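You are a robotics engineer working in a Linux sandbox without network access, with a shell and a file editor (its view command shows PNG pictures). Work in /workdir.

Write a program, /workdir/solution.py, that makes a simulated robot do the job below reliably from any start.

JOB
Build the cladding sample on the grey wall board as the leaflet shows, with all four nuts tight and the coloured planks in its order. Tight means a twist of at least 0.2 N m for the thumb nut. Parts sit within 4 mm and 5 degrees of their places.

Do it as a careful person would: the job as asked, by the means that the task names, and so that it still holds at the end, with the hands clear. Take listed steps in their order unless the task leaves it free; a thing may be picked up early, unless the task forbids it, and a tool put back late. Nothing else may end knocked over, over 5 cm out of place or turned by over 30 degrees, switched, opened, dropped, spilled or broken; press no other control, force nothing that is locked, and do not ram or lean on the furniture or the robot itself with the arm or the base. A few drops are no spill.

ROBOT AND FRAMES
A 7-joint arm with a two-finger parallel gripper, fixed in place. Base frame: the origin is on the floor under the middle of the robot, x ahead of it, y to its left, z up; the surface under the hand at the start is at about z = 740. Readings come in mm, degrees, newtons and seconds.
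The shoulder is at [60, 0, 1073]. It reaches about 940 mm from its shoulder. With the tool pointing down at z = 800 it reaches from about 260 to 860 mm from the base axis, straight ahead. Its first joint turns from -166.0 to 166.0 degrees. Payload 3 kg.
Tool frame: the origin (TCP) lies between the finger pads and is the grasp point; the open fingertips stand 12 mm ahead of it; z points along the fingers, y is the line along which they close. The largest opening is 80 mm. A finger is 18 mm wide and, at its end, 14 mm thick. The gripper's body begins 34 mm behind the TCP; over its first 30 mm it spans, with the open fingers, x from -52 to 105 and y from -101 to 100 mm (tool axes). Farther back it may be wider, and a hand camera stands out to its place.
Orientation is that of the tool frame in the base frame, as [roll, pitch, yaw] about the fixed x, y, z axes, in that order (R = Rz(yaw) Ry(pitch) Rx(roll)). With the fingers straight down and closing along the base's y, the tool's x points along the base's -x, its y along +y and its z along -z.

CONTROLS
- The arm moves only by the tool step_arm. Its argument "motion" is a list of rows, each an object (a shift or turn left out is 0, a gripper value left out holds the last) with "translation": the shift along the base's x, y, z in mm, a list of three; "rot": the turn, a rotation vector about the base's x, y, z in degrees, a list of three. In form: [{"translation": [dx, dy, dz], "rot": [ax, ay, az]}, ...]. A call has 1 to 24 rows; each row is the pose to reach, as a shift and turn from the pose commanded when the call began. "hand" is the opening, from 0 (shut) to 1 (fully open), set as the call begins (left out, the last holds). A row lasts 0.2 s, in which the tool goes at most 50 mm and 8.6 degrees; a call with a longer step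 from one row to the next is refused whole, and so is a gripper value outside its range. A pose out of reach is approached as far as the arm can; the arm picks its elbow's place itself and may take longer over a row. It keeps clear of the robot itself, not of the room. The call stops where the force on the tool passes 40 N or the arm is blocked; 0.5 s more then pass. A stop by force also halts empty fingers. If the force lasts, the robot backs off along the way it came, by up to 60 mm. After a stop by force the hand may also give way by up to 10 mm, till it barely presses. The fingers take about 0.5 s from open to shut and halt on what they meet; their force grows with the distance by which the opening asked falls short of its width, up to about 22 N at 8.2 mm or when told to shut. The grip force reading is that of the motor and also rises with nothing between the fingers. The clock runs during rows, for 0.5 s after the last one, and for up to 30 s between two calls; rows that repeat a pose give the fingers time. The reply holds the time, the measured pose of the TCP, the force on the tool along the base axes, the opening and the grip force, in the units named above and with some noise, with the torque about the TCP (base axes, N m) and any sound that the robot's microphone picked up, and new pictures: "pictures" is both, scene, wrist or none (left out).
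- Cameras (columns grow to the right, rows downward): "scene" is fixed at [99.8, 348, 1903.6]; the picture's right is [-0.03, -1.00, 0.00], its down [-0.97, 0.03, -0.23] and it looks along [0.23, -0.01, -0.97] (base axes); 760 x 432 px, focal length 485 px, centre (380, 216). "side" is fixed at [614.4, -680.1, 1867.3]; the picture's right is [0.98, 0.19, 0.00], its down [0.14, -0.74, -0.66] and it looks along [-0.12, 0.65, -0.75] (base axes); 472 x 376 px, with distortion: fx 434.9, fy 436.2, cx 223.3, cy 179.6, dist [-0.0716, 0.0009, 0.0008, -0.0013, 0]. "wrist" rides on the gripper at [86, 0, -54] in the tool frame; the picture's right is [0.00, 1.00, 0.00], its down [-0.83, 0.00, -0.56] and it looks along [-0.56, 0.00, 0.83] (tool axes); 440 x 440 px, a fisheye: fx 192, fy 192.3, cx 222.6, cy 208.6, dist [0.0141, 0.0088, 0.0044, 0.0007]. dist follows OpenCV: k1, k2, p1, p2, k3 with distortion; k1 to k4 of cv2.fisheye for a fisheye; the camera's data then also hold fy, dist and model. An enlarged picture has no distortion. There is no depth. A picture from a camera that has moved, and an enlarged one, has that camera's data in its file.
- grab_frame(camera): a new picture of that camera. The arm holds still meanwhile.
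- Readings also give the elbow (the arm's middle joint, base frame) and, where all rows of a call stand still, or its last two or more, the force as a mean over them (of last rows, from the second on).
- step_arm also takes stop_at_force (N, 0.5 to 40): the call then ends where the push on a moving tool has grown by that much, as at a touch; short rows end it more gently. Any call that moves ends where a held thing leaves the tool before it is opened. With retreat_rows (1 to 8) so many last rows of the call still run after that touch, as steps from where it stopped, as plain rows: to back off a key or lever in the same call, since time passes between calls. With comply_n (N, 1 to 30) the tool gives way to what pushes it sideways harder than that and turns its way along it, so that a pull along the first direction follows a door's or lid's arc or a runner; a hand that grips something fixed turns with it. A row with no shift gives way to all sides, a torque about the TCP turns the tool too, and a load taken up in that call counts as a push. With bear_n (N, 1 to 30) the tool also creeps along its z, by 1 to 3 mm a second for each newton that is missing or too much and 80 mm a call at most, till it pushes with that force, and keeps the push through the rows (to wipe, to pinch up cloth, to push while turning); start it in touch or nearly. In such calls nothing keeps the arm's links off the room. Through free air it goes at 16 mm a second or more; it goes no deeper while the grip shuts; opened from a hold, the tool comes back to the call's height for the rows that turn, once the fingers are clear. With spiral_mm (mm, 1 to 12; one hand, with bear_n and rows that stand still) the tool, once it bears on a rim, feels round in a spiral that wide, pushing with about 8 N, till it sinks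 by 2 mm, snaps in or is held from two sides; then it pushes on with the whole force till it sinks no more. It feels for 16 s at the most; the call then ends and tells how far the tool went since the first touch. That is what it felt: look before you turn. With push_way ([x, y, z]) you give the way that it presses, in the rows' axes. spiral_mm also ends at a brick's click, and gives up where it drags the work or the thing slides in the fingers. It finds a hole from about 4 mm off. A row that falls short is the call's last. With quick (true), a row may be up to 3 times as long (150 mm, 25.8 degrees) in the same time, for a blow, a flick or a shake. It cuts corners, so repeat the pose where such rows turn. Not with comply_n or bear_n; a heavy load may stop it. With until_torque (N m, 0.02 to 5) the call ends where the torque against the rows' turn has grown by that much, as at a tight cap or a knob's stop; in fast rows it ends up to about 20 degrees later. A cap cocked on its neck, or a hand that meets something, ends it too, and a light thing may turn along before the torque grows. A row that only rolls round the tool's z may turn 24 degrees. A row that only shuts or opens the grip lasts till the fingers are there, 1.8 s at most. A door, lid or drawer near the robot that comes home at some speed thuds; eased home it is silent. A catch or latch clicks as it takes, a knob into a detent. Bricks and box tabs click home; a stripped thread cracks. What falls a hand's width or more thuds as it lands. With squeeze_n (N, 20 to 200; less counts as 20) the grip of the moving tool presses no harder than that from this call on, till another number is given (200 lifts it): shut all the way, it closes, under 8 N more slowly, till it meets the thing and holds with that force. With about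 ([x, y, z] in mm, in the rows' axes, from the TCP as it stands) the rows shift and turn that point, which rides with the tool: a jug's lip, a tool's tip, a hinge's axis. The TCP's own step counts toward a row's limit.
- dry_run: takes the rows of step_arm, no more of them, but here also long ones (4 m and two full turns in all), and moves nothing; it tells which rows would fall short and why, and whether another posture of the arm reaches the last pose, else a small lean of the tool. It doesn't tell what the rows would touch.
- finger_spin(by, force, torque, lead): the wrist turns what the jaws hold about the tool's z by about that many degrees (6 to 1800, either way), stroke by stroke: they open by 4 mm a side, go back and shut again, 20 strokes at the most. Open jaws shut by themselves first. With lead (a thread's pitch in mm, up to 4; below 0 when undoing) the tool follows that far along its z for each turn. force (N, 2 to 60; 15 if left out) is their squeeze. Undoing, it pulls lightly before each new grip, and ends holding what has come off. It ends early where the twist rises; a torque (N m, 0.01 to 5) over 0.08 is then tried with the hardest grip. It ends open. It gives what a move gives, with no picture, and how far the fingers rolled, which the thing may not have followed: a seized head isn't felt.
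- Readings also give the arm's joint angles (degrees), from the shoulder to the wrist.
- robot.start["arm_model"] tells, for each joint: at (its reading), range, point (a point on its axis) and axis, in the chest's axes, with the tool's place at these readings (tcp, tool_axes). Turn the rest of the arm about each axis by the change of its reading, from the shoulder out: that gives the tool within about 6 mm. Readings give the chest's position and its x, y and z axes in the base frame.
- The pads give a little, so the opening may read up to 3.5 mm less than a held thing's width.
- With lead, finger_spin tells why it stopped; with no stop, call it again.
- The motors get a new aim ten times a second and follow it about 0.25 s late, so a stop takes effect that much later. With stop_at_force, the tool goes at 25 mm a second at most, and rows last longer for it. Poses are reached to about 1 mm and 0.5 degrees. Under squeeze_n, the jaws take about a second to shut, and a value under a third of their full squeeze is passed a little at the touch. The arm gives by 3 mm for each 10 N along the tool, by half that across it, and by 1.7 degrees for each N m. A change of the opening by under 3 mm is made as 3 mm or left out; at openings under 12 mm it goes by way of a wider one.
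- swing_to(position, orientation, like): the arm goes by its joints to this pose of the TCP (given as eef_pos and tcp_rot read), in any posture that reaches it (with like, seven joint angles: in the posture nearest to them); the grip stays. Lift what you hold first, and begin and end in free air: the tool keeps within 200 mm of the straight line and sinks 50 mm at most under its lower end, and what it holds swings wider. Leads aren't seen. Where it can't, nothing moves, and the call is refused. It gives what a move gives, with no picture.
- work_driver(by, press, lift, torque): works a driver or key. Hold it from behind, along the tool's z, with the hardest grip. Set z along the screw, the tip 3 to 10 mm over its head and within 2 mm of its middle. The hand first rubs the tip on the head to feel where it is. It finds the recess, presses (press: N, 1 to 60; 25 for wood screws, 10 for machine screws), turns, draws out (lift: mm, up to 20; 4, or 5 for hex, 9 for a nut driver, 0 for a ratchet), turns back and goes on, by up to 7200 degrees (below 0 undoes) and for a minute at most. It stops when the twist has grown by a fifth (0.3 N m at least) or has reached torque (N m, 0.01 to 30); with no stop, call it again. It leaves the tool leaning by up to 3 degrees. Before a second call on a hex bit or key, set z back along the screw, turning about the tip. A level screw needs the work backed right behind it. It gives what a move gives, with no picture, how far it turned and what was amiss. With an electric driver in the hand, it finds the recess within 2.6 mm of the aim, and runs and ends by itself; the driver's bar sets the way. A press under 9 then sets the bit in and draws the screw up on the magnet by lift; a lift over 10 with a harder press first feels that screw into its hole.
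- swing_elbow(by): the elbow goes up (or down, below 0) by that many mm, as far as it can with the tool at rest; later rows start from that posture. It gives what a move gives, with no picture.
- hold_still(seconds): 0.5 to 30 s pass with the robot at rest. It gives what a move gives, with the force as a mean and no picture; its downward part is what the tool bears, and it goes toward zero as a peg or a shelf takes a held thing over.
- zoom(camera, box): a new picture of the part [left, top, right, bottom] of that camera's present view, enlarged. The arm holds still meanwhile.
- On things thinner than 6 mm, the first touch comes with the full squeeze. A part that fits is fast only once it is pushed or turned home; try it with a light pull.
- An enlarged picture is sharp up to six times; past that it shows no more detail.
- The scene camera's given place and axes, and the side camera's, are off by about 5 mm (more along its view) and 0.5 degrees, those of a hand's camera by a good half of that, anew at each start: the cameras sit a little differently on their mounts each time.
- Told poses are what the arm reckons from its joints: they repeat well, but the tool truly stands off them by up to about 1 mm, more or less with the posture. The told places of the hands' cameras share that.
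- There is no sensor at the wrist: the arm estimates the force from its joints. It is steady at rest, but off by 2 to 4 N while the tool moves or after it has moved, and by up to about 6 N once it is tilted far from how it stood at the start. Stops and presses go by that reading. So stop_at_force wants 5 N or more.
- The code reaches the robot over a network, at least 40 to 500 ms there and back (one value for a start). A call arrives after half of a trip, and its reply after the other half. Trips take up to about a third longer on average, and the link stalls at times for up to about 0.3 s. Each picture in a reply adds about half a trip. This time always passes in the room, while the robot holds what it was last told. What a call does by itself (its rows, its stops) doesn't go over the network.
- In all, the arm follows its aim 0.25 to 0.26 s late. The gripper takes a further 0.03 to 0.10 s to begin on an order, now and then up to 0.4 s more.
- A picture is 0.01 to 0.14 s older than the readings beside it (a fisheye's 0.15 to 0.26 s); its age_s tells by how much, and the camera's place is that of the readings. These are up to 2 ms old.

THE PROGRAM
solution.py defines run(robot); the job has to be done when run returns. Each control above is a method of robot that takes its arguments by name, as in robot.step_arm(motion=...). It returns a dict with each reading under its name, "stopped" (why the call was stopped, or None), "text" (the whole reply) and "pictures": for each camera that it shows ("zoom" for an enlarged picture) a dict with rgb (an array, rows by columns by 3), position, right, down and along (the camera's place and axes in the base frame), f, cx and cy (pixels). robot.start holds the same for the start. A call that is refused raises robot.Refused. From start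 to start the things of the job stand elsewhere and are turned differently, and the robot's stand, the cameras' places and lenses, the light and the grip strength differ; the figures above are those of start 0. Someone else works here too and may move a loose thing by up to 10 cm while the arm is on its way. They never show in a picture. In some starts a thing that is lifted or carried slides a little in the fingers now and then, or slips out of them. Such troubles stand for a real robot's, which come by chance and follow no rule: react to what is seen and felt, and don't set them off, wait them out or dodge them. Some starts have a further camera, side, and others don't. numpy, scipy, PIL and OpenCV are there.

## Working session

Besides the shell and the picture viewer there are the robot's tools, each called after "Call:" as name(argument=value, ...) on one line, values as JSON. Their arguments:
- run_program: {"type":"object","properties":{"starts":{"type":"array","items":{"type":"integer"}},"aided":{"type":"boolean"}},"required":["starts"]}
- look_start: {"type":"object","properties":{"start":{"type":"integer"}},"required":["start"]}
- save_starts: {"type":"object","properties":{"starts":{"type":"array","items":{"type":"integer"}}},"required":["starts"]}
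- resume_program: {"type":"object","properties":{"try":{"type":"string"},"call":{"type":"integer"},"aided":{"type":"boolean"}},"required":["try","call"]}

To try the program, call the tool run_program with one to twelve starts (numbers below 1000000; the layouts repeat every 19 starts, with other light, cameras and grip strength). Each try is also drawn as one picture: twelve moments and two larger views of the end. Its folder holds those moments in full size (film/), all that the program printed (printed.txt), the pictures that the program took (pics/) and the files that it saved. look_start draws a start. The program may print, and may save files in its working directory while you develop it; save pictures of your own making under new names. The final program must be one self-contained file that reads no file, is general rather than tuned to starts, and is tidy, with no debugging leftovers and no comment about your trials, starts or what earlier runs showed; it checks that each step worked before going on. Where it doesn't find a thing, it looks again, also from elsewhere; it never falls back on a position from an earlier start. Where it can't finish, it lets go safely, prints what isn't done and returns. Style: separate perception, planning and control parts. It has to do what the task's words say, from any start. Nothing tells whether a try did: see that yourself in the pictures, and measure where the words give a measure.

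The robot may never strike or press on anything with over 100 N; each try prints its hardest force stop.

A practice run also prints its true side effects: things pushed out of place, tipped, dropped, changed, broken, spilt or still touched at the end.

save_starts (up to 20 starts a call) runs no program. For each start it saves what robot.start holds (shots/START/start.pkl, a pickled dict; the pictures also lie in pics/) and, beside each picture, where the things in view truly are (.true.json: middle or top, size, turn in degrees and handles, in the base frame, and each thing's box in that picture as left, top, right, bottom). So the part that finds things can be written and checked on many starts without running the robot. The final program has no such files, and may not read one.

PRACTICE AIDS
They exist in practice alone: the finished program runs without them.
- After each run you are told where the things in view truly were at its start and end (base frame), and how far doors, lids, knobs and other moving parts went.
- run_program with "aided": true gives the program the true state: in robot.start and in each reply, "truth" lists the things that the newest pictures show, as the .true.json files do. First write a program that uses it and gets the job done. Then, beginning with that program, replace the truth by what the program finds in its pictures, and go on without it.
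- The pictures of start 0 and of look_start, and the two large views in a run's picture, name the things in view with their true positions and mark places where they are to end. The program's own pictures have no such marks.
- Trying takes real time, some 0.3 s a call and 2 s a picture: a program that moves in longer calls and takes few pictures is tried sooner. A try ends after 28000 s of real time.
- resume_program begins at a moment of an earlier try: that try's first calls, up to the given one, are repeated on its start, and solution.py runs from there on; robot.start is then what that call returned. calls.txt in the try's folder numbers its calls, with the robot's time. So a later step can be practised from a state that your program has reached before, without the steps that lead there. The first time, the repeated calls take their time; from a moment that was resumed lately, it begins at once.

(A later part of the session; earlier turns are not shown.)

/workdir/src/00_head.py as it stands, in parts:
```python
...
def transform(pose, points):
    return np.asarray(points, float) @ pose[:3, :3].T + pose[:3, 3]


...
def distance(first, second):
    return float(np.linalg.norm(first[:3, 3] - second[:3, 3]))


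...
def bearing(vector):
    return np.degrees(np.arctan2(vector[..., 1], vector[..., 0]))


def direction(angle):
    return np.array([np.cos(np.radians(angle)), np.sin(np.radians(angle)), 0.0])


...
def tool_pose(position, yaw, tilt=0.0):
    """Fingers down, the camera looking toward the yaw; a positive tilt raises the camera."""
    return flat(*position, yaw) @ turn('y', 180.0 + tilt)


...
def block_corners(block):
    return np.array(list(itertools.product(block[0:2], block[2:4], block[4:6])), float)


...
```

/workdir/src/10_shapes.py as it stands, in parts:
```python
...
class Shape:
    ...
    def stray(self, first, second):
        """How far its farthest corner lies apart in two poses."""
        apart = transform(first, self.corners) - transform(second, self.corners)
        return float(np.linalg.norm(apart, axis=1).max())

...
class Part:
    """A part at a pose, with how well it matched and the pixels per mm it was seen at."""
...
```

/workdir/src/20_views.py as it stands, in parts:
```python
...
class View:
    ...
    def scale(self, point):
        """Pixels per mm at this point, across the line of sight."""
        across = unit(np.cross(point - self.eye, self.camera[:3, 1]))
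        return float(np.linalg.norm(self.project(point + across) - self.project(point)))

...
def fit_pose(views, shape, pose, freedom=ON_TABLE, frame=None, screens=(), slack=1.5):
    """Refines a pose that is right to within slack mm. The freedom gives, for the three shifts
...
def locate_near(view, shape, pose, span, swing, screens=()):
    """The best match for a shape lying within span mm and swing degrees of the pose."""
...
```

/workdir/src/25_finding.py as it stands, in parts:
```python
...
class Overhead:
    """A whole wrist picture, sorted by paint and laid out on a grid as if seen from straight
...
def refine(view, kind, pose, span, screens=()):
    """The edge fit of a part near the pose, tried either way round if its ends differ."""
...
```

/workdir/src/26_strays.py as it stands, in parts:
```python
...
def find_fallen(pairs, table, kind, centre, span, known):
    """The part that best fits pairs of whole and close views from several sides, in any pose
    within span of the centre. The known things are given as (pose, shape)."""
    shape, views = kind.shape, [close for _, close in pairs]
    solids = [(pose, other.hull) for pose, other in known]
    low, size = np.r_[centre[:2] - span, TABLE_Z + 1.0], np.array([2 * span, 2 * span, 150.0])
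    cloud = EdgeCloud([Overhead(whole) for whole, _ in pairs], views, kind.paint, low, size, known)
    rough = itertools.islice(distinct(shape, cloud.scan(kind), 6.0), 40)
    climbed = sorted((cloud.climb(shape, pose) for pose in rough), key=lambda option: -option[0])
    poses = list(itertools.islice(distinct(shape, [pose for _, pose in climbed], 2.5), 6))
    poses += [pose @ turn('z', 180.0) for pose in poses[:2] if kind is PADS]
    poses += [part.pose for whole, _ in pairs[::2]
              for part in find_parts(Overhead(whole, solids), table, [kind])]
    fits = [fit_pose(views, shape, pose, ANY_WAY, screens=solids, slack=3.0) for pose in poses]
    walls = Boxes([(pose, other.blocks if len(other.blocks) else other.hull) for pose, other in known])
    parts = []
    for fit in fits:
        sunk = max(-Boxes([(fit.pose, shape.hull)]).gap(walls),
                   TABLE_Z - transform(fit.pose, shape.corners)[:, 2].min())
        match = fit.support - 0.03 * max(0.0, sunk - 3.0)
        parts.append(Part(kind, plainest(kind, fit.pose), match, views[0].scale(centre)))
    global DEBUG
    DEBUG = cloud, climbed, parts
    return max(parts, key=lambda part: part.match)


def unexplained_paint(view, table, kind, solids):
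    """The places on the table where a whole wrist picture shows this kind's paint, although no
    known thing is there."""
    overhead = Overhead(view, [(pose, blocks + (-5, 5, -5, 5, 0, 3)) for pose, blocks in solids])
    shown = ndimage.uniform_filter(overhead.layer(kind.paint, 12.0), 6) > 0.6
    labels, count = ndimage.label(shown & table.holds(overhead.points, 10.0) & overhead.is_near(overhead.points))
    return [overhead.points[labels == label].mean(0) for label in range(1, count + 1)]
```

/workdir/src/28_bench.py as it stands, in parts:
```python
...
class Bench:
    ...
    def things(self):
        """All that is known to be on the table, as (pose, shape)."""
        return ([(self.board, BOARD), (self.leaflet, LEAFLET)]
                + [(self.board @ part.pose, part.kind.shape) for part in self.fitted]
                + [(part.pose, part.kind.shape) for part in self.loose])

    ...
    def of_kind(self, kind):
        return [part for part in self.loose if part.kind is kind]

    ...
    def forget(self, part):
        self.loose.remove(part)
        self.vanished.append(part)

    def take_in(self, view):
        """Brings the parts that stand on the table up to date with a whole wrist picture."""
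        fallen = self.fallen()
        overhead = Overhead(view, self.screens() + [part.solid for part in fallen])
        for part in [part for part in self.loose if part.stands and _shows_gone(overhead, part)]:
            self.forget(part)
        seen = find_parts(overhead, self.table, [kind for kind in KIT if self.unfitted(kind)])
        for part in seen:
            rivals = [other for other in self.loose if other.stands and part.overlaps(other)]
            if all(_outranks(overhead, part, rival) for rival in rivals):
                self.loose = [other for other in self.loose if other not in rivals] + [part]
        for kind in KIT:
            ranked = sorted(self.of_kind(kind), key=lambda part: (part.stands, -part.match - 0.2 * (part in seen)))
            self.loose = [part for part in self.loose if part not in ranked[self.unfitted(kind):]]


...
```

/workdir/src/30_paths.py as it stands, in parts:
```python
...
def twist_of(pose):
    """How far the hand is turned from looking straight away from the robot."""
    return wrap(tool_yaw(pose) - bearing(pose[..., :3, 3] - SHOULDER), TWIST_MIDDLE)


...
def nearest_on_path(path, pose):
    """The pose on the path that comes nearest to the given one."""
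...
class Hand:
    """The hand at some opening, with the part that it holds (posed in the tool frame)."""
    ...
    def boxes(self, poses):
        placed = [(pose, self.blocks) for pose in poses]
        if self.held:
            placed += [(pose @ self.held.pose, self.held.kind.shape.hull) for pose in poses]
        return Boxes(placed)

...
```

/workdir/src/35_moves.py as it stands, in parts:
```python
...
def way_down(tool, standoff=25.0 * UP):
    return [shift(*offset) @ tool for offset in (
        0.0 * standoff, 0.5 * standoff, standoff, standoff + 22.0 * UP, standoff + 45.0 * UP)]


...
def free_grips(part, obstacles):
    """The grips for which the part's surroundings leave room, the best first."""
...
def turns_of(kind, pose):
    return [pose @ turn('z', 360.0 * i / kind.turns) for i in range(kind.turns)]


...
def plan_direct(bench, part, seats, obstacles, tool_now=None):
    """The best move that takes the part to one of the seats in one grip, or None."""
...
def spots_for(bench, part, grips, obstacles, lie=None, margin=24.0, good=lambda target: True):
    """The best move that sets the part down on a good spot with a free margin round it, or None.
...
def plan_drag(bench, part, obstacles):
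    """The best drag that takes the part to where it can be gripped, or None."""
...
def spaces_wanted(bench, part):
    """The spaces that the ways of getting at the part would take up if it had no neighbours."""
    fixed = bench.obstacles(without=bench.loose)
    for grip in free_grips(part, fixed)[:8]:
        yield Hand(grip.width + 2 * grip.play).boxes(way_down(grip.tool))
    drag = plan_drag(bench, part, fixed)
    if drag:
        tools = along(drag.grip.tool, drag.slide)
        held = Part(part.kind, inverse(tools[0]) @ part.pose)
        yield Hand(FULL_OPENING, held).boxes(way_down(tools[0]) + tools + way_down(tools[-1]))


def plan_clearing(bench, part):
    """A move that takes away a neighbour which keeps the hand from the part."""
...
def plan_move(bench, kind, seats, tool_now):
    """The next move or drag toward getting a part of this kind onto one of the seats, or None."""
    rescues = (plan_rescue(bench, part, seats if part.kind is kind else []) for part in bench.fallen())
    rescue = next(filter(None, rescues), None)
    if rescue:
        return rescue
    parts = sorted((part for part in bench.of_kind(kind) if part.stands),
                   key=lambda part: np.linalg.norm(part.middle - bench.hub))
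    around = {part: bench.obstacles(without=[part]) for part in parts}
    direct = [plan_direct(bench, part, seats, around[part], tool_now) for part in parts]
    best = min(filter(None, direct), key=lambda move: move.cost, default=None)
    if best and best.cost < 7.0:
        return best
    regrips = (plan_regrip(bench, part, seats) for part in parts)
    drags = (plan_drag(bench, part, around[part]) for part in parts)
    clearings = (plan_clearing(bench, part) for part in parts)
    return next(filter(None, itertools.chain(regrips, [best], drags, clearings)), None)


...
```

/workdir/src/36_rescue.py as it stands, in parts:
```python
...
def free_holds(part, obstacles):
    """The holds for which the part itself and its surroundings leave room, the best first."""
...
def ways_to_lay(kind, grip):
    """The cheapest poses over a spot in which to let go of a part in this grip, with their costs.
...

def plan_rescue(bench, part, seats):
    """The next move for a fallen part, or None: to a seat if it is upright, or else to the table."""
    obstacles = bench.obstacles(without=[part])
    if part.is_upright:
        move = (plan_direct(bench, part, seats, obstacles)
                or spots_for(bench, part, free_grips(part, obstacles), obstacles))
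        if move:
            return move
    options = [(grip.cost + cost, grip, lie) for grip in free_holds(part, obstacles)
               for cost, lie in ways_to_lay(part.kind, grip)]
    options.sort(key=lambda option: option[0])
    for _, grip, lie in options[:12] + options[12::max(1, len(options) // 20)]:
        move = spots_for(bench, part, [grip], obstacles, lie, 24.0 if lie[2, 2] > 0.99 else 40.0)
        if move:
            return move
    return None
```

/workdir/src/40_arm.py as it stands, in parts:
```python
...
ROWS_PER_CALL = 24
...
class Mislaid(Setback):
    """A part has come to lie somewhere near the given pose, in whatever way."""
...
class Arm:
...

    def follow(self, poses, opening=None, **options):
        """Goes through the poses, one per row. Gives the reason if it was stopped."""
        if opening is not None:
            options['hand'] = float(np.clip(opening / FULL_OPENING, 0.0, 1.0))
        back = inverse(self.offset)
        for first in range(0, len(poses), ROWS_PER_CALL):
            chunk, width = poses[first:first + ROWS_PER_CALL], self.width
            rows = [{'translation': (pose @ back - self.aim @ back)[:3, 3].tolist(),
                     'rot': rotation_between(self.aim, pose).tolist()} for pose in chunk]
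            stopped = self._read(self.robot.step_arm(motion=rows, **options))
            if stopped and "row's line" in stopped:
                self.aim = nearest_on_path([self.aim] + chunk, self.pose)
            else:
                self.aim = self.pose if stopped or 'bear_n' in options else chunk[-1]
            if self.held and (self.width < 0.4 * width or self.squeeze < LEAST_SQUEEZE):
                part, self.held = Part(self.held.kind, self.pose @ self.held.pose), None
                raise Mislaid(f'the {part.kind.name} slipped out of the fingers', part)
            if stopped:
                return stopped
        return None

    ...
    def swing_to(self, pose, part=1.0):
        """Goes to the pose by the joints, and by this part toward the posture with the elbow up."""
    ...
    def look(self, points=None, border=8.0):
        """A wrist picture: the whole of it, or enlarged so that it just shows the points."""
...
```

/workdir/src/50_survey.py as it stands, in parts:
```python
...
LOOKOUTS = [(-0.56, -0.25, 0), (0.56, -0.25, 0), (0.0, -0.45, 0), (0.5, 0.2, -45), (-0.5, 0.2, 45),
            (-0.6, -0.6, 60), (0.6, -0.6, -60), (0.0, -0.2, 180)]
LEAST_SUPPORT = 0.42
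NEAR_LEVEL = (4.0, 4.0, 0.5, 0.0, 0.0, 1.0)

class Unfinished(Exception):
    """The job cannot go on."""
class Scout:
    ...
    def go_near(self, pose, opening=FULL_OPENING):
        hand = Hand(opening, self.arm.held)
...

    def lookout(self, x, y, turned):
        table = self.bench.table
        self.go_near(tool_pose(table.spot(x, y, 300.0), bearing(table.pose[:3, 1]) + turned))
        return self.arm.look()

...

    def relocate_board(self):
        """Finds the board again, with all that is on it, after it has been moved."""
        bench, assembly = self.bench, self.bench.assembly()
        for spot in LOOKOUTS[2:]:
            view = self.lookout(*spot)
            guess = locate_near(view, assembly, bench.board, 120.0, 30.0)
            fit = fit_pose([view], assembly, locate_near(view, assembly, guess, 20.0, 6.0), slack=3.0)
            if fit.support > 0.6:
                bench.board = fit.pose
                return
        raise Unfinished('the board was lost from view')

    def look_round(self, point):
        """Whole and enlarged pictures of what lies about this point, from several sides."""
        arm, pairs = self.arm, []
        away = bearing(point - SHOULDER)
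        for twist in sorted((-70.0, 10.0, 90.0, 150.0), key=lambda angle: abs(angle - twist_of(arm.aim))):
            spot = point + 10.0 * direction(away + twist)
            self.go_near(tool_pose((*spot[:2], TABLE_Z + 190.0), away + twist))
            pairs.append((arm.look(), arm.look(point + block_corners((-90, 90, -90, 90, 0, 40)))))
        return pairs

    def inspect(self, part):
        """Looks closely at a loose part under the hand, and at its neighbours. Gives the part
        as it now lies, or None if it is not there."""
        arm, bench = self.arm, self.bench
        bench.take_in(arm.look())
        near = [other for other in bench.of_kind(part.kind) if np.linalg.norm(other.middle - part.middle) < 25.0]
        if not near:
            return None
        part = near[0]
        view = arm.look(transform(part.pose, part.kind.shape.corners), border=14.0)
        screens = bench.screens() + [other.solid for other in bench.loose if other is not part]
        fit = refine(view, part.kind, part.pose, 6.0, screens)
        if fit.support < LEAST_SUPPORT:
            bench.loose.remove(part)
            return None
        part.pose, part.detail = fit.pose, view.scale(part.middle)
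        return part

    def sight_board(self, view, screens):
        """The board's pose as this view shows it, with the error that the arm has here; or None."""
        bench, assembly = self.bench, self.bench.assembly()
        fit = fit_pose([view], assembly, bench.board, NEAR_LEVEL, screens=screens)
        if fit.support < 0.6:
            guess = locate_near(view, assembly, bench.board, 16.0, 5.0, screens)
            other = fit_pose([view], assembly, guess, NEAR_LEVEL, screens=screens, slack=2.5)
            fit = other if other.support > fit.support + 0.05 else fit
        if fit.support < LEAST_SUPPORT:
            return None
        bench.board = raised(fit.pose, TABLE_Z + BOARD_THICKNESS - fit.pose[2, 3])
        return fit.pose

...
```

```bash
cd /workdir && cat src/20_views.py src/25_finding.py
```

```text
# ======================================================================================
# Perception: pictures, and fitting a shape's edges to them
# ======================================================================================

EDGE_BINS = 8


def edge_bins(normals):
    return np.round(bearing(normals) / 180.0 * EDGE_BINS).astype(int) % EDGE_BINS


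def told_camera(picture):
    """The camera's pose as the robot tells it."""
    axes = np.column_stack([picture['right'], picture['down'], picture['along']])
    left, _, right = np.linalg.svd(axes)
    pose = shift(*picture['position'])
    pose[:3, :3] = left @ right
    return pose


class Lens:
    """Maps points in a camera's frame to pixels."""

    def __init__(self, picture):
        self.focal = np.array([picture['f'], picture.get('fy', picture['f'])], float)
        self.centre = np.array([picture['cx'], picture['cy']], float) - 0.5
        self.dist = picture.get('dist')
        self.fisheye = picture.get('model') == 'fisheye'
        self.size = np.array(picture['rgb'].shape[1::-1])

    def pixels(self, points):
        side, depth = points[..., :2], points[..., 2:]
        if self.fisheye:
            radius = np.maximum(np.linalg.norm(side, axis=-1, keepdims=True), 1e-9)
            angle = np.arctan2(radius, depth)
            side = side / radius * angle * np.polyval([*self.dist[::-1], 1.0], angle ** 2)
        else:
            side = side / np.maximum(depth, 1e-3)
            if self.dist is not None:
                square = np.minimum((side ** 2).sum(-1, keepdims=True), 2.0)
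                side = side * (1.0 + self.dist[0] * square + self.dist[1] * square ** 2)
        return self.centre + self.focal * side

    def rays(self, pixels):
        """Directions in the camera's frame for pixels of a fisheye."""
        side = (pixels - self.centre) / self.focal
        angle = bent = np.minimum(np.linalg.norm(side, axis=-1, keepdims=True), 1.25)
        for _ in range(4):
            angle = bent / np.polyval([*self.dist[::-1], 1.0], angle ** 2)
        return np.concatenate([unit(side) * np.sin(angle), np.cos(angle)], axis=-1)

    def covers(self, pixels, border=0.0):
        inside = ((pixels >= border) & (pixels <= self.size - 1 - border)).all(-1)
        if self.fisheye:
            inside &= np.linalg.norm(pixels - self.centre, axis=-1) < 0.48 * self.size[0] - border
        return inside


class View:
    """A picture with its camera's pose. Screens are (pose, blocks) that hide what is behind."""

    def __init__(self, picture, camera, screens=(), tool=None):
        self.rgb = np.asarray(picture['rgb'])
        self.lens = Lens(picture)
        self.camera = camera
        self.screens = list(screens)
        self.tool = tool
        self._responses = {}

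    @property
    def eye(self):
        return self.camera[:3, 3]

    def without_screens(self):
        view = copy.copy(self)
        view.screens = []
        return view

    def project(self, points):
        return self.lens.pixels((points - self.eye) @ self.camera[:3, :3])

    def scale(self, point):
        """Pixels per mm at this point, across the line of sight."""
        across = unit(np.cross(point - self.eye, self.camera[:3, 1]))
        return float(np.linalg.norm(self.project(point + across) - self.project(point)))

    def sees(self, points, screens=(), border=3.0):
        seen = self.lens.covers(self.project(points), border)
        for pose, blocks in [*self.screens, *screens]:
            back = inverse(pose)
            seen[seen] = ~blocks_hide(blocks, transform(back, points[seen]),
                                      transform(back, self.eye), grow=0.3)
        return seen

    def normals(self, points, tangents):
        """Pixels of the edge points, and the edges' normals there."""
        pixels = self.project(points)
        along = unit(self.project(points + 0.05 * tangents) - pixels)
        return pixels, along[:, ::-1] * (-1.0, 1.0)

    @cached_property
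    def levels(self):
        return cv2.GaussianBlur(self.rgb.astype(np.float32), (0, 0), 0.7)

    def sample(self, image, pixels):
        pixels = pixels.astype(np.float32)
        return cv2.remap(image, pixels[..., 0], pixels[..., 1], cv2.INTER_LINEAR,
                         borderMode=cv2.BORDER_REPLICATE)

    def at(self, image, points):
        """The image's values at the pixels nearest to the points; zero outside the picture."""
        pixels = np.round(self.project(points)).astype(int)
        inside = ((pixels >= 0) & (pixels < self.lens.size)).all(-1)
        pixels[~inside] = 0
        return image[..., pixels[..., 1], pixels[..., 0]] * inside

    def response(self, reach):
        """For each edge direction, how clearly such an edge lies within reach pixels."""
        if reach not in self._responses:
            smooth = 90.0 * np.log(cv2.GaussianBlur(self.levels, (0, 0), 0.8) + 25.0)
            gx = cv2.Sobel(smooth, cv2.CV_32F, 1, 0) / 8
            gy = cv2.Sobel(smooth, cv2.CV_32F, 0, 1) / 8
            plain, skew = (gx * gx - gy * gy).sum(2), 2 * (gx * gy).sum(2)
            size = np.hypot(plain, skew) + 1e-6
            strength = size / (size + 9.0)
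            kernel = cv2.getStructuringElement(cv2.MORPH_ELLIPSE, (2 * reach + 1,) * 2)
            maps = []
            for angle in np.arange(EDGE_BINS) * 2 * np.pi / EDGE_BINS:
                aligned = np.maximum((plain * np.cos(angle) + skew * np.sin(angle)) / size, 0)
                spread = cv2.dilate((strength * aligned ** 3).astype(np.float32), kernel)
                maps.append(cv2.GaussianBlur(spread, (0, 0), 0.4 + 0.5 * reach))
            self._responses[reach] = np.stack(maps)
        return self._responses[reach]

    def find_edges(self, pixels, normals, reach):
        """For each pixel, the offset along its normal to the best edge, and a weight."""
        steps = np.arange(-reach - 1.0, reach + 1.01, 0.5)
        line = pixels[:, None] + normals[:, None] * steps[:, None]
        along = normals[:, None, ::-1] * (1.0, -1.0)
        profile = sum(self.sample(self.levels, line + k * along) for k in (-1.5, 0, 1.5)) / 3
        slope = np.linalg.norm(profile[:, 2:] - profile[:, :-2], axis=2)
        slope *= 90.0 / (profile.mean((1, 2))[:, None] + 25.0)
        before, here, after = slope[:, :-2], slope[:, 1:-1], slope[:, 2:]
        steps = steps[2:-2]
        merit = np.where((here >= before) & (here >= after), here, 0.0)
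        merit = merit * np.exp(-(steps / reach) ** 2)
        best = np.arange(len(pixels)), merit.argmax(1)
        bend = np.minimum(before[best] - 2 * here[best] + after[best], -1e-6)
        offset = steps[best[1]] + 0.25 * np.clip((before[best] - after[best]) / bend, -2, 2)
        return offset, np.clip((here[best] - 2.0) / 8.0, 0.0, 1.0) * (merit[best] > 0)


Fit = namedtuple('Fit', 'pose support count')
ON_TABLE = (20.0, 20.0, 0.0, 0.0, 0.0, 20.0)


def visible_edges(view, shape, pose, screens=(), most=None):
    """The shape's edge points and tangents (in its own frame) that the view can show."""
    points, tangents = shape.outline(transform(inverse(pose), view.eye))
    seen = view.sees(transform(pose, points), screens)
    points, tangents = points[seen], tangents[seen]
    if most and len(points) > most:
        chosen = np.linspace(0, len(points) - 1, most).astype(int)
        points, tangents = points[chosen], tangents[chosen]
    return points, tangents


def best_shift(view, shape, poses, shifts, step, screens=()):
    """Tries each pose with each shift (a grid of that step); gives the best score and pose."""
    best = (0.0, poses[0])
    width, height = view.lens.size
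    for pose in poses:
        points, tangents = visible_edges(view, shape, pose, screens, most=220)
        if len(points) < 12:
            continue
        points = transform(pose, points)
        bins = edge_bins(view.normals(points, tangents @ pose[:3, :3].T)[1])
        response = view.response(int(np.clip(0.6 * step * view.scale(points.mean(0)), 1, 8)))
        pixels = np.round(view.project(points + shifts[:, None])).astype(int)
        scores = response[bins, np.clip(pixels[..., 1], 0, height - 1),
                          np.clip(pixels[..., 0], 0, width - 1)].mean(1)
        if scores.max() > best[0]:
            best = (float(scores.max()), shift(*shifts[scores.argmax()]) @ pose)
    return best


def grid(span, step, first=(1, 0, 0), second=(0, 1, 0)):
    """Shifts on a square grid spanned by two directions."""
    values = np.arange(-int(span / step), int(span / step) + 1) * step
    return np.array([a * np.asarray(first) + b * np.asarray(second)
                     for a in values for b in values], float)


def edge_targets(view, shape, pose, reach, screens=()):
    """Pairs the shape's edge points with the edges found near them in the picture."""
    points, tangents = visible_edges(view, shape, pose, screens, most=900)
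    if not len(points):
        return points, np.zeros((0, 2)), np.zeros((0, 2)), np.zeros(0)
    pixels, normals = view.normals(transform(pose, points), tangents @ pose[:3, :3].T)
    offsets, weights = view.find_edges(pixels, normals, reach)
    return points, pixels + normals * offsets[:, None], normals, weights


def fit_pose(views, shape, pose, freedom=ON_TABLE, frame=None, screens=(), slack=1.5):
    """Refines a pose that is right to within slack mm. The freedom gives, for the three shifts
    and turns along the frame's axes (the base's if left out), how far each may plausibly go."""
    pivot = moved_to(np.eye(4) if frame is None else frame, transform(pose, shape.middle))
    free = np.flatnonzero(freedom)
    spread = np.array(freedom, float)[free]

    def posed(values):
        full = np.zeros(6)
        full[free] = values
        return pivot @ nudge(full) @ inverse(pivot) @ pose

    def misses(values, targets):
        placed = posed(values)
        return [((view.project(transform(placed, points)) - pixels) * normals).sum(1)
                for view, (points, pixels, normals, _) in zip(views, targets)]

    def residuals(values, targets):
        weighted = [miss * target[3] for miss, target in zip(misses(values, targets), targets)]
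        return np.concatenate(weighted + [values / spread])

    values = np.zeros(len(free))
    widest = np.clip(slack * max(view.scale(pivot[:3, 3]) for view in views), 2.5, 12.0)
    for reach in np.geomspace(widest, 2.5, 4):
        targets = [edge_targets(view, shape, posed(values), reach, screens) for view in views]
        values = least_squares(residuals, values, args=(targets,), loss='cauchy',
                               f_scale=reach / 4, max_nfev=12).x
    near = np.abs(np.concatenate(misses(values, targets))) < 1.5
    weights = np.concatenate([target[3] for target in targets])
    support = float(np.mean(near & (weights > 0.15))) if len(near) else 0.0
    return Fit(posed(values), support, len(near))


def calibrate_camera(views, board):
    """From views of the board with the hand turned different ways: the correction to the hand
    camera's pose (in its own frame), and the board's pose. The views are corrected too."""
    cameras = [view.camera for view in views]
    spread = np.array([4.0, 4.0, 4.0, 0.6, 0.6, 0.6, 20.0, 20.0, 5.0])

    def apply(values):
        for view, camera in zip(views, cameras):
            view.camera = camera @ nudge(values[:6])
        return board @ flat(values[6], values[7], 0.0, values[8])

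    def residuals(values, targets):
        placed = apply(values)
        return np.concatenate([
            ((view.project(transform(placed, points)) - pixels) * normals).sum(1) * weights
            for view, (points, pixels, normals, weights) in zip(views, targets)] + [values / spread])

    values = np.zeros(9)
    for reach in (None, 5.0, 3.0, 2.5):
        placed = apply(values)
        if reach is None:
            guesses = [fit_pose([view], BOARD, locate_near(view, BOARD, placed, 12.0, 2.0)).pose
                       for view in views]
        else:
            guesses = [placed] * len(views)
        targets = [edge_targets(view, BOARD, guess, reach or 2.5)
                   for view, guess in zip(views, guesses)]
        values = least_squares(residuals, values, args=(targets,), loss='cauchy',
                               f_scale=(reach or 8.0) / 4, max_nfev=30).x
    return nudge(values[:6]), apply(values)


def locate_fingers(view, opening):
    """Where the fingers truly are, as a pose in the frame of the tool as it is told."""
    marks, bare = FingerMarks(opening), view.without_screens()
    shifts = grid(3.6, 0.3, view.tool[:3, 1], view.camera[:3, 1])
    guess = best_shift(bare, marks, [view.tool], shifts, 0.3)[1]
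    fit = fit_pose([bare], marks, guess, (2, 2, 1, 0, 0, 1), view.tool, slack=1.0)
    return Fit(inverse(view.tool) @ fit.pose, fit.support, fit.count)


def locate_near(view, shape, pose, span, swing, screens=()):
    """The best match for a shape lying within span mm and swing degrees of the pose."""
    step = max(1.0, span / 8)
    middle = transform(pose, shape.middle)
    count = int(np.ceil(np.radians(swing) * shape.radius / (1.5 * step)))
    poses = [about(middle, turn('z', yaw)) @ pose for yaw in np.linspace(-swing, swing, 2 * count + 1)]
    return best_shift(view, shape, poses, grid(span, step), step, screens)[1]


def locate_in_hand(view, held, opening):
    """Where the held part sits in the tool frame, after it may have slid or swung between the
    fingers."""
    shape, tool = shape_in_grip(held, opening), view.tool
    swings = np.linspace(-30.0, 30.0, 2 * int(shape.radius / 7.0) + 1)
    poses = [tool @ about(5.0 * UP, turn('y', swing)) @ held.pose for swing in swings]
    slid = best_shift(view, shape, poses, grid(14.0, 2.0, tool[:3, 0], tool[:3, 2]), 2.0)[1]
    fits = [fit_pose([view], shape, guess, (3.0, 0.5, 3.0, 0.0, 5.0, 0.5), tool, slack=2.0)
            for guess in (tool @ held.pose, slid)]
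    fit = fits[fits[1].support > fits[0].support + 0.03]
    return fit._replace(pose=inverse(tool) @ fit.pose)


# ======================================================================================
# Perception: colours, and finding things on the table
# ======================================================================================

# Log ratios of red and of blue to green, against the grey of the hand.
TINTS = {'table': (0.20, -0.14), 'grey': (0.0, 0.0), 'blue': (-0.50, 0.52),
         'green': (-0.34, -0.18), 'red': (0.78, -0.15), 'yellow': (0.15, -0.56)}
LEAST_MATCH = 0.5
PALM_PATCH = grid(10.0, 2.0, (0, 3, 0), (0, 0, 0.5)) + (30.0, 0.0, -52.0)


def tint_and_light(levels):
    logs = np.log(levels + 8.0)
    return logs[..., [0, 2]] - logs[..., 1:2], logs.mean(-1)


def soft_step(values):
    return 0.5 + 0.5 * np.tanh(values)


class Overhead:
    """A whole wrist picture, sorted by paint and laid out on a grid as if seen from straight
    above. A layer of it shows rightly what lies at that layer's height over the table."""

    def __init__(self, view, screens=(), cell=2.0, centre=None, radius=None):
        self.view, self.screens, self.cell = view, list(screens), cell
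        self.centre = view.eye if centre is None else centre
        self.radius = radius or 1.35 * (view.eye[2] - TABLE_Z)
        steps = np.arange(-self.radius - 130.0, self.radius + 131.0, cell)
        x, y = np.meshgrid(self.centre[0] + steps, self.centre[1] + steps, indexing='ij')
        self.points = np.dstack([x, y, np.full_like(x, TABLE_Z)])
        self.paints = self._sort_paints()
        self._pixels, self._layers = {}, {}

    def _open_pixels(self):
        """Where the picture shows the table's plane, not hidden by any screen."""
        view = self.view
        pixels = np.dstack(np.meshgrid(*(np.arange(1.5, size, 4.0) for size in view.lens.size)))
        rays = view.lens.rays(pixels).reshape(-1, 3) @ view.camera[:3, :3].T
        ends = view.eye + rays * (TABLE_Z - view.eye[2]) / np.minimum(rays[:, 2:], -0.05)
        seen = (view.sees(ends, self.screens) & (rays[:, 2] < -0.3)).reshape(pixels.shape[:2])
        seen &= view.lens.covers(pixels, 4.0)
        return cv2.resize(seen.astype(np.float32), view.rgb.shape[1::-1]) > 0.9

    def _sort_paints(self):
        view, seen = self.view, self._open_pixels()
        tint, light = tint_and_light(view.levels)
        tint -= np.median(view.sample(tint, view.project(transform(view.tool, PALM_PATCH))[None])[0], 0)
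        misses = np.stack([np.linalg.norm(tint - wanted, axis=2) for wanted in TINTS.values()])
        tablelike = seen & (misses[0] < 0.1)
        if tablelike.any():
            misses[0] = np.linalg.norm(tint - np.median(tint[tablelike], axis=0), axis=2)
        shares = np.exp(-(misses - misses.min(0)) / 0.04)
        paints = dict(zip(TINTS, shares / shares.sum(0)))
        paints['sure table'] = seen & (misses[0] < 0.08)
        light -= np.median(light[paints['sure table'] if paints['sure table'].any() else seen])
        bright = soft_step((light - 0.58) / 0.12)
        paints.update(white=paints['grey'] * bright, black=paints['grey'] * (1.0 - bright), seen=1.0,
                      brass=np.maximum(paints['yellow'], soft_step((light - 0.9) / 0.12)))
        return {name: (share * seen).astype(np.float32) for name, share in paints.items()}

    def layer(self, paint, height=0.0):
        height = 4.0 * round(height / 4.0)
        if height not in self._pixels:
            self._pixels[height] = self.view.project(self.points + height * UP)
        if (paint, height) not in self._layers:
            self._layers[paint, height] = self.view.sample(self.paints[paint], self._pixels[height])
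        return self._layers[paint, height]

    def share(self, paint, points):
        """How much of these points shows the paint."""
        return float(self.view.sample(self.paints[paint], self.view.project(points)[None]).mean())

    def is_near(self, points):
        return np.linalg.norm((points - self.centre)[..., :2], axis=-1) < self.radius

    def matches(self, paint, stencil, table, stride, yaws):
        """Places on the table where the stencil may fit the paint, with score and yaw for each."""
        on_table = table.holds(self.points)
        levels, level_of = np.unique(4.0 * np.round(stencil.inside[:, 2] / 4.0), return_inverse=True)
        layers = [self.layer(paint, level) for level in levels]
        shown = (ndimage.uniform_filter(layers[0], 7) > 0.3) & on_table & self.is_near(self.points)
        places = stride * np.argwhere(shown[::stride, ::stride])
        stack = np.stack(layers + [np.minimum(self.layer(paint), layers[-1])]) * on_table
        points = np.vstack([stencil.inside, stencil.around])
        border = int(np.linalg.norm(points, axis=1).max() / self.cell) + 2
        stack = np.pad(stack, ((0, 0), (border, border), (border, border)))
        strides = np.array([stack.shape[2], 1])
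        starts = (places + border) @ strides
        planes = np.r_[level_of, np.full(len(stencil.around), len(levels))] * stack[0].size
        weights = np.r_[np.full(len(stencil.inside), 1.0 / len(stencil.inside)),
                        np.full(len(stencil.around), -1.0 / len(stencil.around))].astype(np.float32)
        offsets = [np.round(transform(turn('z', yaw), points)[:, :2] / self.cell).astype(int)
                   @ strides + planes for yaw in yaws]
        scores = np.array([stack.take(starts[:, None] + offset) @ weights for offset in offsets])
        return self.points[tuple(places.T)], scores.max(0), yaws[scores.argmax(0)]


Stencil = namedtuple('Stencil', 'rest inside around')


def make_stencil(shape, rest, most=110):
    """Points on the upper and lower faces of a shape resting on the table, and points around it."""
    rest = shift(*-transform(rest, shape.middle)[:2], -transform(rest, shape.corners)[:, 2].min()) @ rest
    cells = grid(shape.radius + 12.0, 2.0)
    heights = np.arange(1.0, transform(rest, shape.corners)[:, 2].max(), 2.0)
    filled = np.array([shape.fills(transform(inverse(rest), cells + z * UP)) for z in heights])
    covered = filled.any(0).reshape(int(np.sqrt(len(cells))), -1)
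    depth = (ndimage.distance_transform_edt(covered) - ndimage.distance_transform_edt(~covered)).ravel()
    faces = heights[filled.argmax(0)], heights[::-1][filled[::-1].argmax(0)]
    inside = np.vstack([(cells + face[:, None] * UP)[depth > 1.5] for face in faces])
    shuffle = np.random.default_rng(0).permutation
    return Stencil(rest, shuffle(inside)[:most], shuffle(cells[np.abs(depth + 3.5) < 1.0])[:most])


@functools.cache
def upright_stencil(kind):
    return make_stencil(kind.shape, np.eye(4))


def refine(view, kind, pose, span, screens=()):
    """The edge fit of a part near the pose, tried either way round if its ends differ."""
    middle = transform(pose, kind.shape.middle)
    swing = 0.0 if kind is NUTS else min(8.0, np.degrees(span / kind.shape.radius))
    poses = [pose] + [about(middle, turn('z', 180.0)) @ pose] * (kind.turns == 1)
    fits = [fit_pose([view], kind.shape, locate_near(view, kind.shape, guess, span, swing, screens),
                     screens=screens) for guess in poses]
    return max(fits, key=lambda fit: fit.support)


def candidates(overhead, table, kind, stencil):
    """Parts of this kind that both the colours and the edges of the picture speak for."""
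    view, stride = overhead.view, 4 if kind is WALL_BOARD else 2
    span = {1: 360.0, 2: 180.0}.get(kind.turns, 0.1)
    yaws = np.arange(0.0, span, np.degrees(3.0 * stride / kind.shape.radius))
    points, scores, yaws = overhead.matches(kind.paint, stencil, table, stride, yaws)
    for _ in range(kind.count + 3):
        if not len(scores) or scores.max() < 0.55:
            return
        index = scores.argmax()
        pose = flat(*points[index], yaws[index])
        fit = refine(view, kind, pose @ stencil.rest, 3.0 * stride, overhead.screens)
        match = float(scores[index] * fit.support)
        if match > LEAST_MATCH and overhead.share('seen', transform(pose, stencil.inside)) > 0.8:
            yield Part(kind, fit.pose, match, view.scale(points[index]))
        offsets = transform(inverse(flat(*points[index], yaws[index])), points)
        scores[(np.abs(offsets) < np.abs(stencil.around).max(0) + 6.0).all(1)] = 0.0


def find_parts(overhead, table, kinds):
    """The parts that the picture shows standing on the table; of overlapping ones the best."""
    found = []
    options = [part for kind in kinds for part in candidates(overhead, table, kind, upright_stencil(kind))]
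    for part in sorted(options, key=lambda part: -part.match):
        if not any(part.overlaps(other) for other in found):
            found.append(part)
    return found


def find_leaflet(overhead, table):
    """The pose of the leaflet, which stands on the table and faces the robot."""
    across = np.linspace(-208.0, 208.0, 27)
    sheet = transform(LEAFLET_LEAN, [(x, y, 0.0) for x in across for y in (5.0, 14.0, 60.0, 120.0)])
    around = np.array([(x, -8.0, 0.0) for x in across] + [(side * 222.0, y, 0.0) for side in (-1, 1)
                                                          for y in np.arange(0.0, 30.0, 4.0)])
    yaws = bearing(table.pose[:3, 0]) + np.arange(-45.0, 45.0, 1.5)
    points, scores, yaws = overhead.matches('white', Stencil(None, sheet, around), table, 2, yaws)
    if not len(scores) or scores.max() < 0.4:
        return None
    pose = flat(*points[scores.argmax()], yaws[scores.argmax()]) @ LEAFLET_LEAN
    return fit_pose([overhead.view], LEAFLET, pose, screens=overhead.screens).pose


def align_leaflet(view, leaflet):
    """The leaflet's pose, shifted so that its drawing from above lies where the picture has it."""
    light = tint_and_light(view.levels)[1]
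    rim = np.array([(x, y, 0.0) for x in (-1, -0.3, 0.3, 1) for y in (-1, -0.3, 0.3, 1)
                    if 1 in (abs(x), abs(y))])
    slips = grid(24.0, 1.0)
    paper, board = (view.sample(light, view.project(transform(
        leaflet, slips[:, None] + DRAWING_MIDDLE + rim * (DRAWING_HALF + step)))) for step in (2.0, -3.0))
    return leaflet @ shift(*slips[np.argmax(paper.mean(1) - board.mean(1) - board.std(1))])


def read_order(view, leaflet):
    """The planks from left to right as the leaflet's drawing from above shows them, or None."""
    patch = grid(3.0, 1.5, (1, 0, 0), (0, 4, 0)) + DRAWING_MIDDLE
    stripes = np.array([patch + (x * DRAWING_HALF[0] / 150.0, 0.0, 0.0) for x in PLANK_PLACES])
    tints, lights = tint_and_light(view.sample(view.levels, view.project(transform(leaflet, stripes))))
    redness, lights = tints[..., 0].mean(1), lights.mean(1)
    green, *plain, red = np.argsort(redness)
    black, white = sorted(plain, key=lambda place: lights[place])
    if min(np.diff(np.sort(redness))[[0, 2]]) < 0.12 or lights[white] < lights[black] + 0.6:
        return None
    places = {'white': white, 'green': green, 'red': red, 'black': black}
    return sorted(PLANKS, key=lambda kind: places[kind.paint])


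@dataclass
class Table:
    """The table top: its frame has y pointing away from the robot. The walls are given by the
    directions, in that frame, of the edges at which they stand."""

    pose: np.ndarray
    half: np.ndarray
    walls: tuple = ((-1, 0), (1, 0), (0, 1))

    def holds(self, points, margin=0.0):
        return (np.abs(transform(inverse(self.pose), points)[..., :2]) < self.half - margin).all(-1)

    def spot(self, x, y, z=0.0):
        """A point over the table, with x and y from -1 to 1 between its edges."""
        return transform(self.pose, (x * self.half[0], y * self.half[1], z))


def find_table(views, footprints=()):
    """The rectangle that the table's colour fills in these whole wrist pictures, together with
    the footprints (tables themselves) of large things that are known to stand on it."""
    overheads = [Overhead(view, cell=5.0, centre=SHOULDER, radius=1200.0) for view in views]
    votes = sum(overhead.layer('sure table') for overhead in overheads)
    looks = sum(overhead.layer('seen') for overhead in overheads)
    region = ndimage.binary_opening(ndimage.uniform_filter(votes - 0.55 * looks, 3) > 0.05,
                                    iterations=2)
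    for footprint in footprints:
        region |= footprint.holds(overheads[0].points)
    labels, count = ndimage.label(ndimage.binary_dilation(region, iterations=8))
    if not count:
        return None
    region &= labels == 1 + np.argmax(ndimage.sum(region, labels, range(1, count + 1)))
    centre, size, yaw = cv2.minAreaRect(overheads[0].points[region][:, :2].astype(np.float32))
    quarters = round(wrap(bearing(np.array(centre) - SHOULDER[:2]) - 90.0 - yaw) / 90.0)
    return Table(flat(*centre, TABLE_Z, yaw + 90.0 * quarters), np.roll(size, quarters) / 2 + 3.0)


def is_open_side(views, table, side):
    """Whether the pictures show the room beyond this end of the table, rather than a plain wall."""
    beyond = np.array([table.spot(side, y, z) for y in np.linspace(-0.9, 0.7, 40)
                       for z in (30.0, 60.0, 90.0)])
    view = min(views, key=lambda view: np.linalg.norm(view.eye - beyond.mean(0)))
    beyond = beyond[view.sees(beyond, border=8.0)]
    if len(beyond) < 60:
        return False
    lights = view.sample(tint_and_light(view.levels)[1], view.project(beyond)[None])
    return np.ptp(np.percentile(lights, (5, 95))) > 0.6
```

```bash
cd /workdir && grep -h "'hand': 0.0}" runs/031_start48/calls.log runs/028_start4[0-3]/calls.log | grep -o " w[0-9.]* g[0-9]*" | awk '{printf "%s %s\n", substr($1,1,length($1)-2), $2}' | sort | uniq -c | sort -k2 | awk '{printf "%s:%s,%s  ",$1,$2,$3}'; echo; grep -h -B1 -A3 "slipped" runs/031_start38/calls.log | cut -c1-220 | head -14; ls runs | tail -20 | tr '\n' ' '; ls runs/*/v*round0a.pkl
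```

```text
1:w0,g17  1:w0,g30  2:w0,g33  1:w21,g20  1:w21,g21  2:w21,g38  1:w21,g44  1:w21,g45  6:w26,g20  71:w26,g21  8:w26,g22  2:w26,g37  81:w26,g38  3:w26,g39  8:w26,g44  70:w26,g45  8:w26,g46  6:w27,g21  3:w38,g45  6:w39,g21  1:w39,g22  4:w39,g24  1:w39,g37  8:w39,g38  1:w39,g39  4:w39,g45  1:w4,g21  1:w4,g45  3:w47,g21  1:w47,g22  5:w47,g38  3:w47,g45  1:w47,g46  1:w57,g21  1:w57,g46  
 .139  12  p[332.9, 546.6, 810.4] w0.0 g27 F[1.3, -1.4, -0.8] T-0.17 q[71, 34, -8, 113, 8, 34, -42] stopped in row 4: the held thing left the tool; the commanded pose is  
[139 273s] SETBACK the bracket slipped out of the fingers at 329.5 565.1 777.7 -0.0 0.3 10.1
 .140  3 {'stop_at_force': 20.0} p[333.1, 546.6, 822.9] w0.0 g28 F[1.7, -1.7, -1.0] T-0.23 q[71, 32, -8, 113, 8, 35, -42]  
[140 275s] feel False off[0.2 0.0 0.5] w0.0
 .141  4  p[333.4, 546.1, 880.6] w0.0 g27 F[0.4, 0.6, 0.2] T-0.31 q[71, 26, -8, 114, 6, 41, -40]  
--
 .268  20  p[434.3, 398.9, 864.0] w0.0 g28 F[1.3, -0.9, -0.1] T-0.19 q[12, 23, 34, 127, -22, 35, -62] stopped in row 14: the held thing left the tool; the commanded pose is 
[268 502s] SETBACK the thumb nut slipped out of the fingers at 434.4 398.8 844.3 0.1 0.0 -56.4
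 .269  3 {'stop_at_force': 20.0} p[434.0, 398.9, 875.8] w0.0 g28 F[2.9, -1.2, -2.1] T-0.27 q[11, 21, 35, 128, -20, 36, -63]  
[269 504s] feel False off[-0.3 -0.0 -0.2] w0.0
 .270  4  p[434.4, 398.4, 933.7] w0.0 g28 F[2.2, -0.6, 0.3] T-0.16 q[8, 14, 40, 127, -12, 43, -68]  
--
  File "/workdir/src/40_arm.py", line 75, in follow
    raise Mislaid(f'the {part.kind.name} slipped out of the fingers', part)
024_start20 025_start20 026_start20 027_start20 028_start38 028_start39 028_start40 028_start41 028_start42 028_start43 028_start44 028_start45 028_start46 028_start47 028_start48 028_start49 029_start38 030_start48 031_start38 031_start48 runs/028_start42/v0110_round0a.pkl
runs/028_start43/v0077_round0a.pkl
runs/028_start45/v0687_round0a.pkl
runs/028_start47/v0073_round0a.pkl
runs/028_start49/v0160_round0a.pkl
runs/031_start38/v0157_round0a.pkl
runs/031_start38/v0287_round0a.pkl
```

```bash
cd /workdir && cp -r src /tmp/src_bak_$(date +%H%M) && python3 - <<'EOF'
import re
def sub(f,a,b,n=1):
    t=open(f).read(); assert t.count(a)>=1,(f,a); 
    if n==1: assert t.count(a)==1,(f,a,t.count(a))
    open(f,'w').write(t.replace(a,b))

# ---- strays
sub('src/26_strays.py','''    global DEBUG
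    DEBUG = cloud, climbed, parts
''','')

# ---- arm
sub('src/40_arm.py','''            chunk, width = poses[first:first + ROWS_PER_CALL], self.width
''','''            chunk, width = poses[first:first + ROWS_PER_CALL], self.width
            path = [self.aim] + chunk
''')
sub('src/40_arm.py','nearest_on_path([self.aim] + chunk, self.pose)','nearest_on_path(path, self.pose)')
sub('src/40_arm.py','''                part, self.held = Part(self.held.kind, self.pose @ self.held.pose), None
''','''                reached = np.argmin([distance(pose, self.pose) for pose in path])
                part, self.held = self.held_at(path[max(0, reached - 2)]), None
''')
sub('src/40_arm.py','''    def follow(self, poses, opening=None, **options):
        """Goes through the poses, one per row. Gives the reason if it was stopped."""
''','''    def held_at(self, tool):
        """The held part in the base frame, with the tool at this pose."""
        return Part(self.held.kind, tool @ self.held.pose)

    def follow(self, poses, opening=None, **options):
        """Goes through the poses, one per row. Gives the reason if it was stopped. A slip is
        noticed some two rows late."""
''')

# ---- bench
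sub('src/28_bench.py','''    def take_in(self, view):''','''    def mislay(self, part):
        """Ceases to count on a part that is posed in the board's frame."""
        self.fitted = [other for other in self.fitted if other is not part]
        self.mislaid.append(Part(part.kind, self.board @ part.pose))

    def take_in(self, view):''')

# ---- planning
sub('src/35_moves.py','''    for grip in free_grips(part, fixed)[:8]:
        yield Hand(grip.width + 2 * grip.play).boxes(way_down(grip.tool))
    drag = plan_drag(bench, part, fixed)
''','''    for grip in (free_grips if part.is_upright else free_holds)(part, fixed)[:8]:
        yield Hand(grip.width + 2 * grip.play).boxes(way_down(grip.tool, grip.standoff))
    drag = part.stands and plan_drag(bench, part, fixed)
''')
sub('src/35_moves.py','''    clearings = (plan_clearing(bench, part) for part in parts)
''','''    clearings = (plan_clearing(bench, part) for part in parts + bench.of_kind(kind))
''')
t=open('src/35_moves.py').read()
t=t.replace("    clearings = (plan_clearing(bench, part) for part in parts + bench.of_kind(kind))\n","    clearings = (plan_clearing(bench, part) for part in parts + bench.fallen())\n")
open('src/35_moves.py','w').write(t)

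t=open('src/36_rescue.py').read()
i=t.index('def plan_rescue')
t=t[:i]+'''def plan_laying(bench, part, grips, obstacles):
    """The move that best lays the part on the table in one of these grips, or None."""
    options = [(grip.cost + cost, grip, lie) for grip in grips
               for cost, lie in ways_to_lay(part.kind, grip)]
    options.sort(key=lambda option: option[0])
    for _, grip, lie in options[:12] + options[12::max(1, len(options) // 20)]:
        move = spots_for(bench, part, [grip], obstacles, lie, 24.0 if lie[2, 2] > 0.99 else 40.0)
        if move:
            return move
    return None


def plan_rescue(bench, part, seats):
    """The next move for a fallen part, or None: to a seat if it is upright, or else to the table."""
    obstacles, move = bench.obstacles(without=[part]), None
    if part.is_upright:
        seats = [seat for seat in seats if lies_on(part, bench.board @ seat)] or seats
        move = (plan_direct(bench, part, seats, obstacles)
                or spots_for(bench, part, free_grips(part, obstacles), obstacles))
    return move or plan_laying(bench, part, free_holds(part, obstacles), obstacles)
'''
open('src/36_rescue.py','w').write(t)

open('src/38_seats.py','a').write('''

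def lies_on(part, seat):
    """Whether the part is on this seat; a nut may be anywhere on its stud."""
    if part.kind is NUTS:
        aside, below = np.linalg.norm((part.pose - seat)[:2, 3]), (seat - part.pose)[2, 3]
        return part.is_upright and aside < 2.0 and below > -2.0
    return min(part.kind.shape.stray(part.pose, pose) for pose in turns_of(part.kind, seat)) < 3.8
''')

# ---- survey
f='src/50_survey.py'
sub(f,'''LEAST_SUPPORT = 0.42
''','''# Twists of the hand for seeing a thing from all sides.
ROUND_TWISTS = (-70.0, 10.0, 90.0, 150.0)
LEAST_SUPPORT = 0.42
''')
sub(f,'''    def lookout(self, x, y, turned):''','''    def withdraw(self):
        """Takes the hand high over the table, and unwinds the arm there if it needs that."""
        arm, hub = self.arm, self.bench.hub
        pose = tool_pose((*hub[:2], HIGHEST - 50.0), bearing(hub - SHOULDER))
        try:
            self.go_near(pose)
        finally:
            if arm.is_contorted and arm.pose[2, 3] > TABLE_Z + 220.0:
                arm.swing_to(arm.aim)

    def lookout(self, x, y, turned):''')
t=open(f).read()
i=t.index('    def relocate_board'); j=t.index('    def sight_board')
t=t[:i]+'''    def relocate_board(self):
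        """Finds the board again, with all that is on it, in case it has been moved."""
        bench, assembly = self.bench, self.bench.assembly()
        for spot in LOOKOUTS[2:]:
            view = self.lookout(*spot)
            rough = locate_near(view, assembly, bench.board, 120.0, 30.0)
            guesses = bench.board, locate_near(view, assembly, rough, 20.0, 6.0)
            stayed, moved = (fit_pose([view], assembly, guess, slack=3.0) for guess in guesses)
            if moved.support > max(0.5, stayed.support + 0.1):
                bench.board = moved.pose
            if max(stayed.support, moved.support) > 0.5:
                return
        raise Unfinished('the board was lost from view')

    def look_round(self, point, half):
        """Whole and enlarged pictures of what lies within half of this point, from several sides."""
        arm, pairs = self.arm, []
        away = bearing(point - SHOULDER)
        for twist in sorted(ROUND_TWISTS, key=lambda angle: abs(angle - twist_of(arm.aim))):
            spot = point + 10.0 * direction(away + twist)
            self.go_near(tool_pose((*spot[:2], point[2] + 190.0), away + twist))
            pairs.append((arm.look(), arm.look(point + block_corners((-half, half, -half, half, 10, 50)))))
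        return pairs

    def find_near(self, kind, point):
        """Looks for a part that lies any way near this point. Gives whether it was found."""
        bench, radius = self.bench, kind.shape.radius
        for least in (0.8, 0.6):
            point = np.r_[point[:2], TABLE_Z]
            pairs = self.look_round(point, 72.0 + 0.4 * radius)
            part = find_fallen(pairs, bench.table, kind, point, radius + 100.0, bench.things())
            if part is None or part.match < 0.45:
                break
            if part.match > least:
                bench.loose.append(part)
                for whole, _ in pairs[::2]:
                    bench.take_in(whole, keeping=part)
                return True
            point = part.middle
        return False

    def hunt(self, kind):
        """Looks for a part that lies any way: where one was last seen, and wherever its paint shows."""
        tried = []
        for place in self._likely_places(kind):
            if all(np.linalg.norm((place - other)[:2]) > 55.0 for other in tried):
                if self.find_near(kind, place):
                    return
                tried.append(place)
            if len(tried) > 14:
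                break
        raise Unfinished(f'a {kind.name} cannot be found')

    def _likely_places(self, kind):
        bench = self.bench
        lost = [part.middle for part in bench.mislaid + bench.vanished[::-1] if part.kind is kind]
        yield from lost[:1]
        for spot in LOOKOUTS:
            solids = [(pose, shape.hull) for pose, shape in bench.things()]
            places = unexplained_paint(self.lookout(*spot), bench.table, kind, solids)
            yield from sorted(places, key=lambda place: np.linalg.norm(place - (lost or [bench.hub])[0]))[:3]
        yield from transform(bench.board, [(i * 80.0, j * 65.0, 0.0) for i, j in CORNERS])
        yield from lost[1:]

    def inspect(self, part):
        """Looks closely at a loose part under the hand, and at its neighbours. Gives the part
        as it now lies, or None if it is not there."""
        arm, bench = self.arm, self.bench
        if part.stands:
            bench.take_in(arm.look())
            part = next((other for other in bench.of_kind(part.kind)
                         if other.stands and np.linalg.norm(other.middle - part.middle) < 25.0), None)
        if part is None:
            return None
        view = arm.look(transform(part.pose, part.kind.shape.corners), border=14.0)
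        screens = bench.screens() + [other.solid for other in bench.loose if other is not part]
        if part.stands:
            fit = refine(view, part.kind, part.pose, 6.0, screens)
        else:
            fit = fit_pose([view], part.kind.shape, part.pose, (2, 2, 0, 0, 0, 2), screens=screens, slack=2.5)
        if fit.support < LEAST_SUPPORT:
            bench.forget(part)
            if not part.stands:
                raise Mislaid(f'the fallen {part.kind.name} has shifted', part)
            return None
        part.pose, part.detail = fit.pose, view.scale(part.middle)
        return part

'''+t[j:]
open(f,'w').write(t)

sub('src/28_bench.py','''    def take_in(self, view):
        """Brings the parts that stand on the table up to date with a whole wrist picture."""
        fallen = self.fallen()
        overhead = Overhead(view, self.screens() + [part.solid for part in fallen])
''','''    def take_in(self, view, keeping=None):
        """Brings the parts that stand on the table up to date with a whole wrist picture."""
        kept = [part for part in self.loose if part is keeping or not part.stands]
        overhead = Overhead(view, self.screens() + [part.solid for part in kept])
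''')
EOF
sed -n 75,112p src/28_bench.py
```

```text
        self.loose.remove(part)
        self.vanished.append(part)

    def mislay(self, part):
        """Ceases to count on a part that is posed in the board's frame."""
        self.fitted = [other for other in self.fitted if other is not part]
        self.mislaid.append(Part(part.kind, self.board @ part.pose))

    def take_in(self, view, keeping=None):
        """Brings the parts that stand on the table up to date with a whole wrist picture."""
        kept = [part for part in self.loose if part is keeping or not part.stands]
        overhead = Overhead(view, self.screens() + [part.solid for part in kept])
        for part in [part for part in self.loose if part.stands and _shows_gone(overhead, part)]:
            self.forget(part)
        seen = find_parts(overhead, self.table, [kind for kind in KIT if self.unfitted(kind)])
        for part in seen:
            rivals = [other for other in self.loose if other.stands and part.overlaps(other)]
            if all(_outranks(overhead, part, rival) for rival in rivals):
                self.loose = [other for other in self.loose if other not in rivals] + [part]
        for kind in KIT:
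            ranked = sorted(self.of_kind(kind), key=lambda part: (part.stands, -part.match - 0.2 * (part in seen)))
            self.loose = [part for part in self.loose if part not in ranked[self.unfitted(kind):]]


def _body_points(part):
    stencil = upright_stencil(part.kind)
    return transform(part.pose @ inverse(stencil.rest), stencil.inside)


def _shows_gone(overhead, part):
    return overhead.is_near(part.middle) and overhead.share('table', _body_points(part)) > 0.45


def _outranks(overhead, part, rival):
    """Whether a new sighting is to replace an older one at the same place."""
    if overhead.share('table', _body_points(rival)) > overhead.share('table', _body_points(part)) + 0.08:
        return True
    return part.match * part.detail ** 0.5 > 0.85 * rival.match * rival.detail ** 0.5
```

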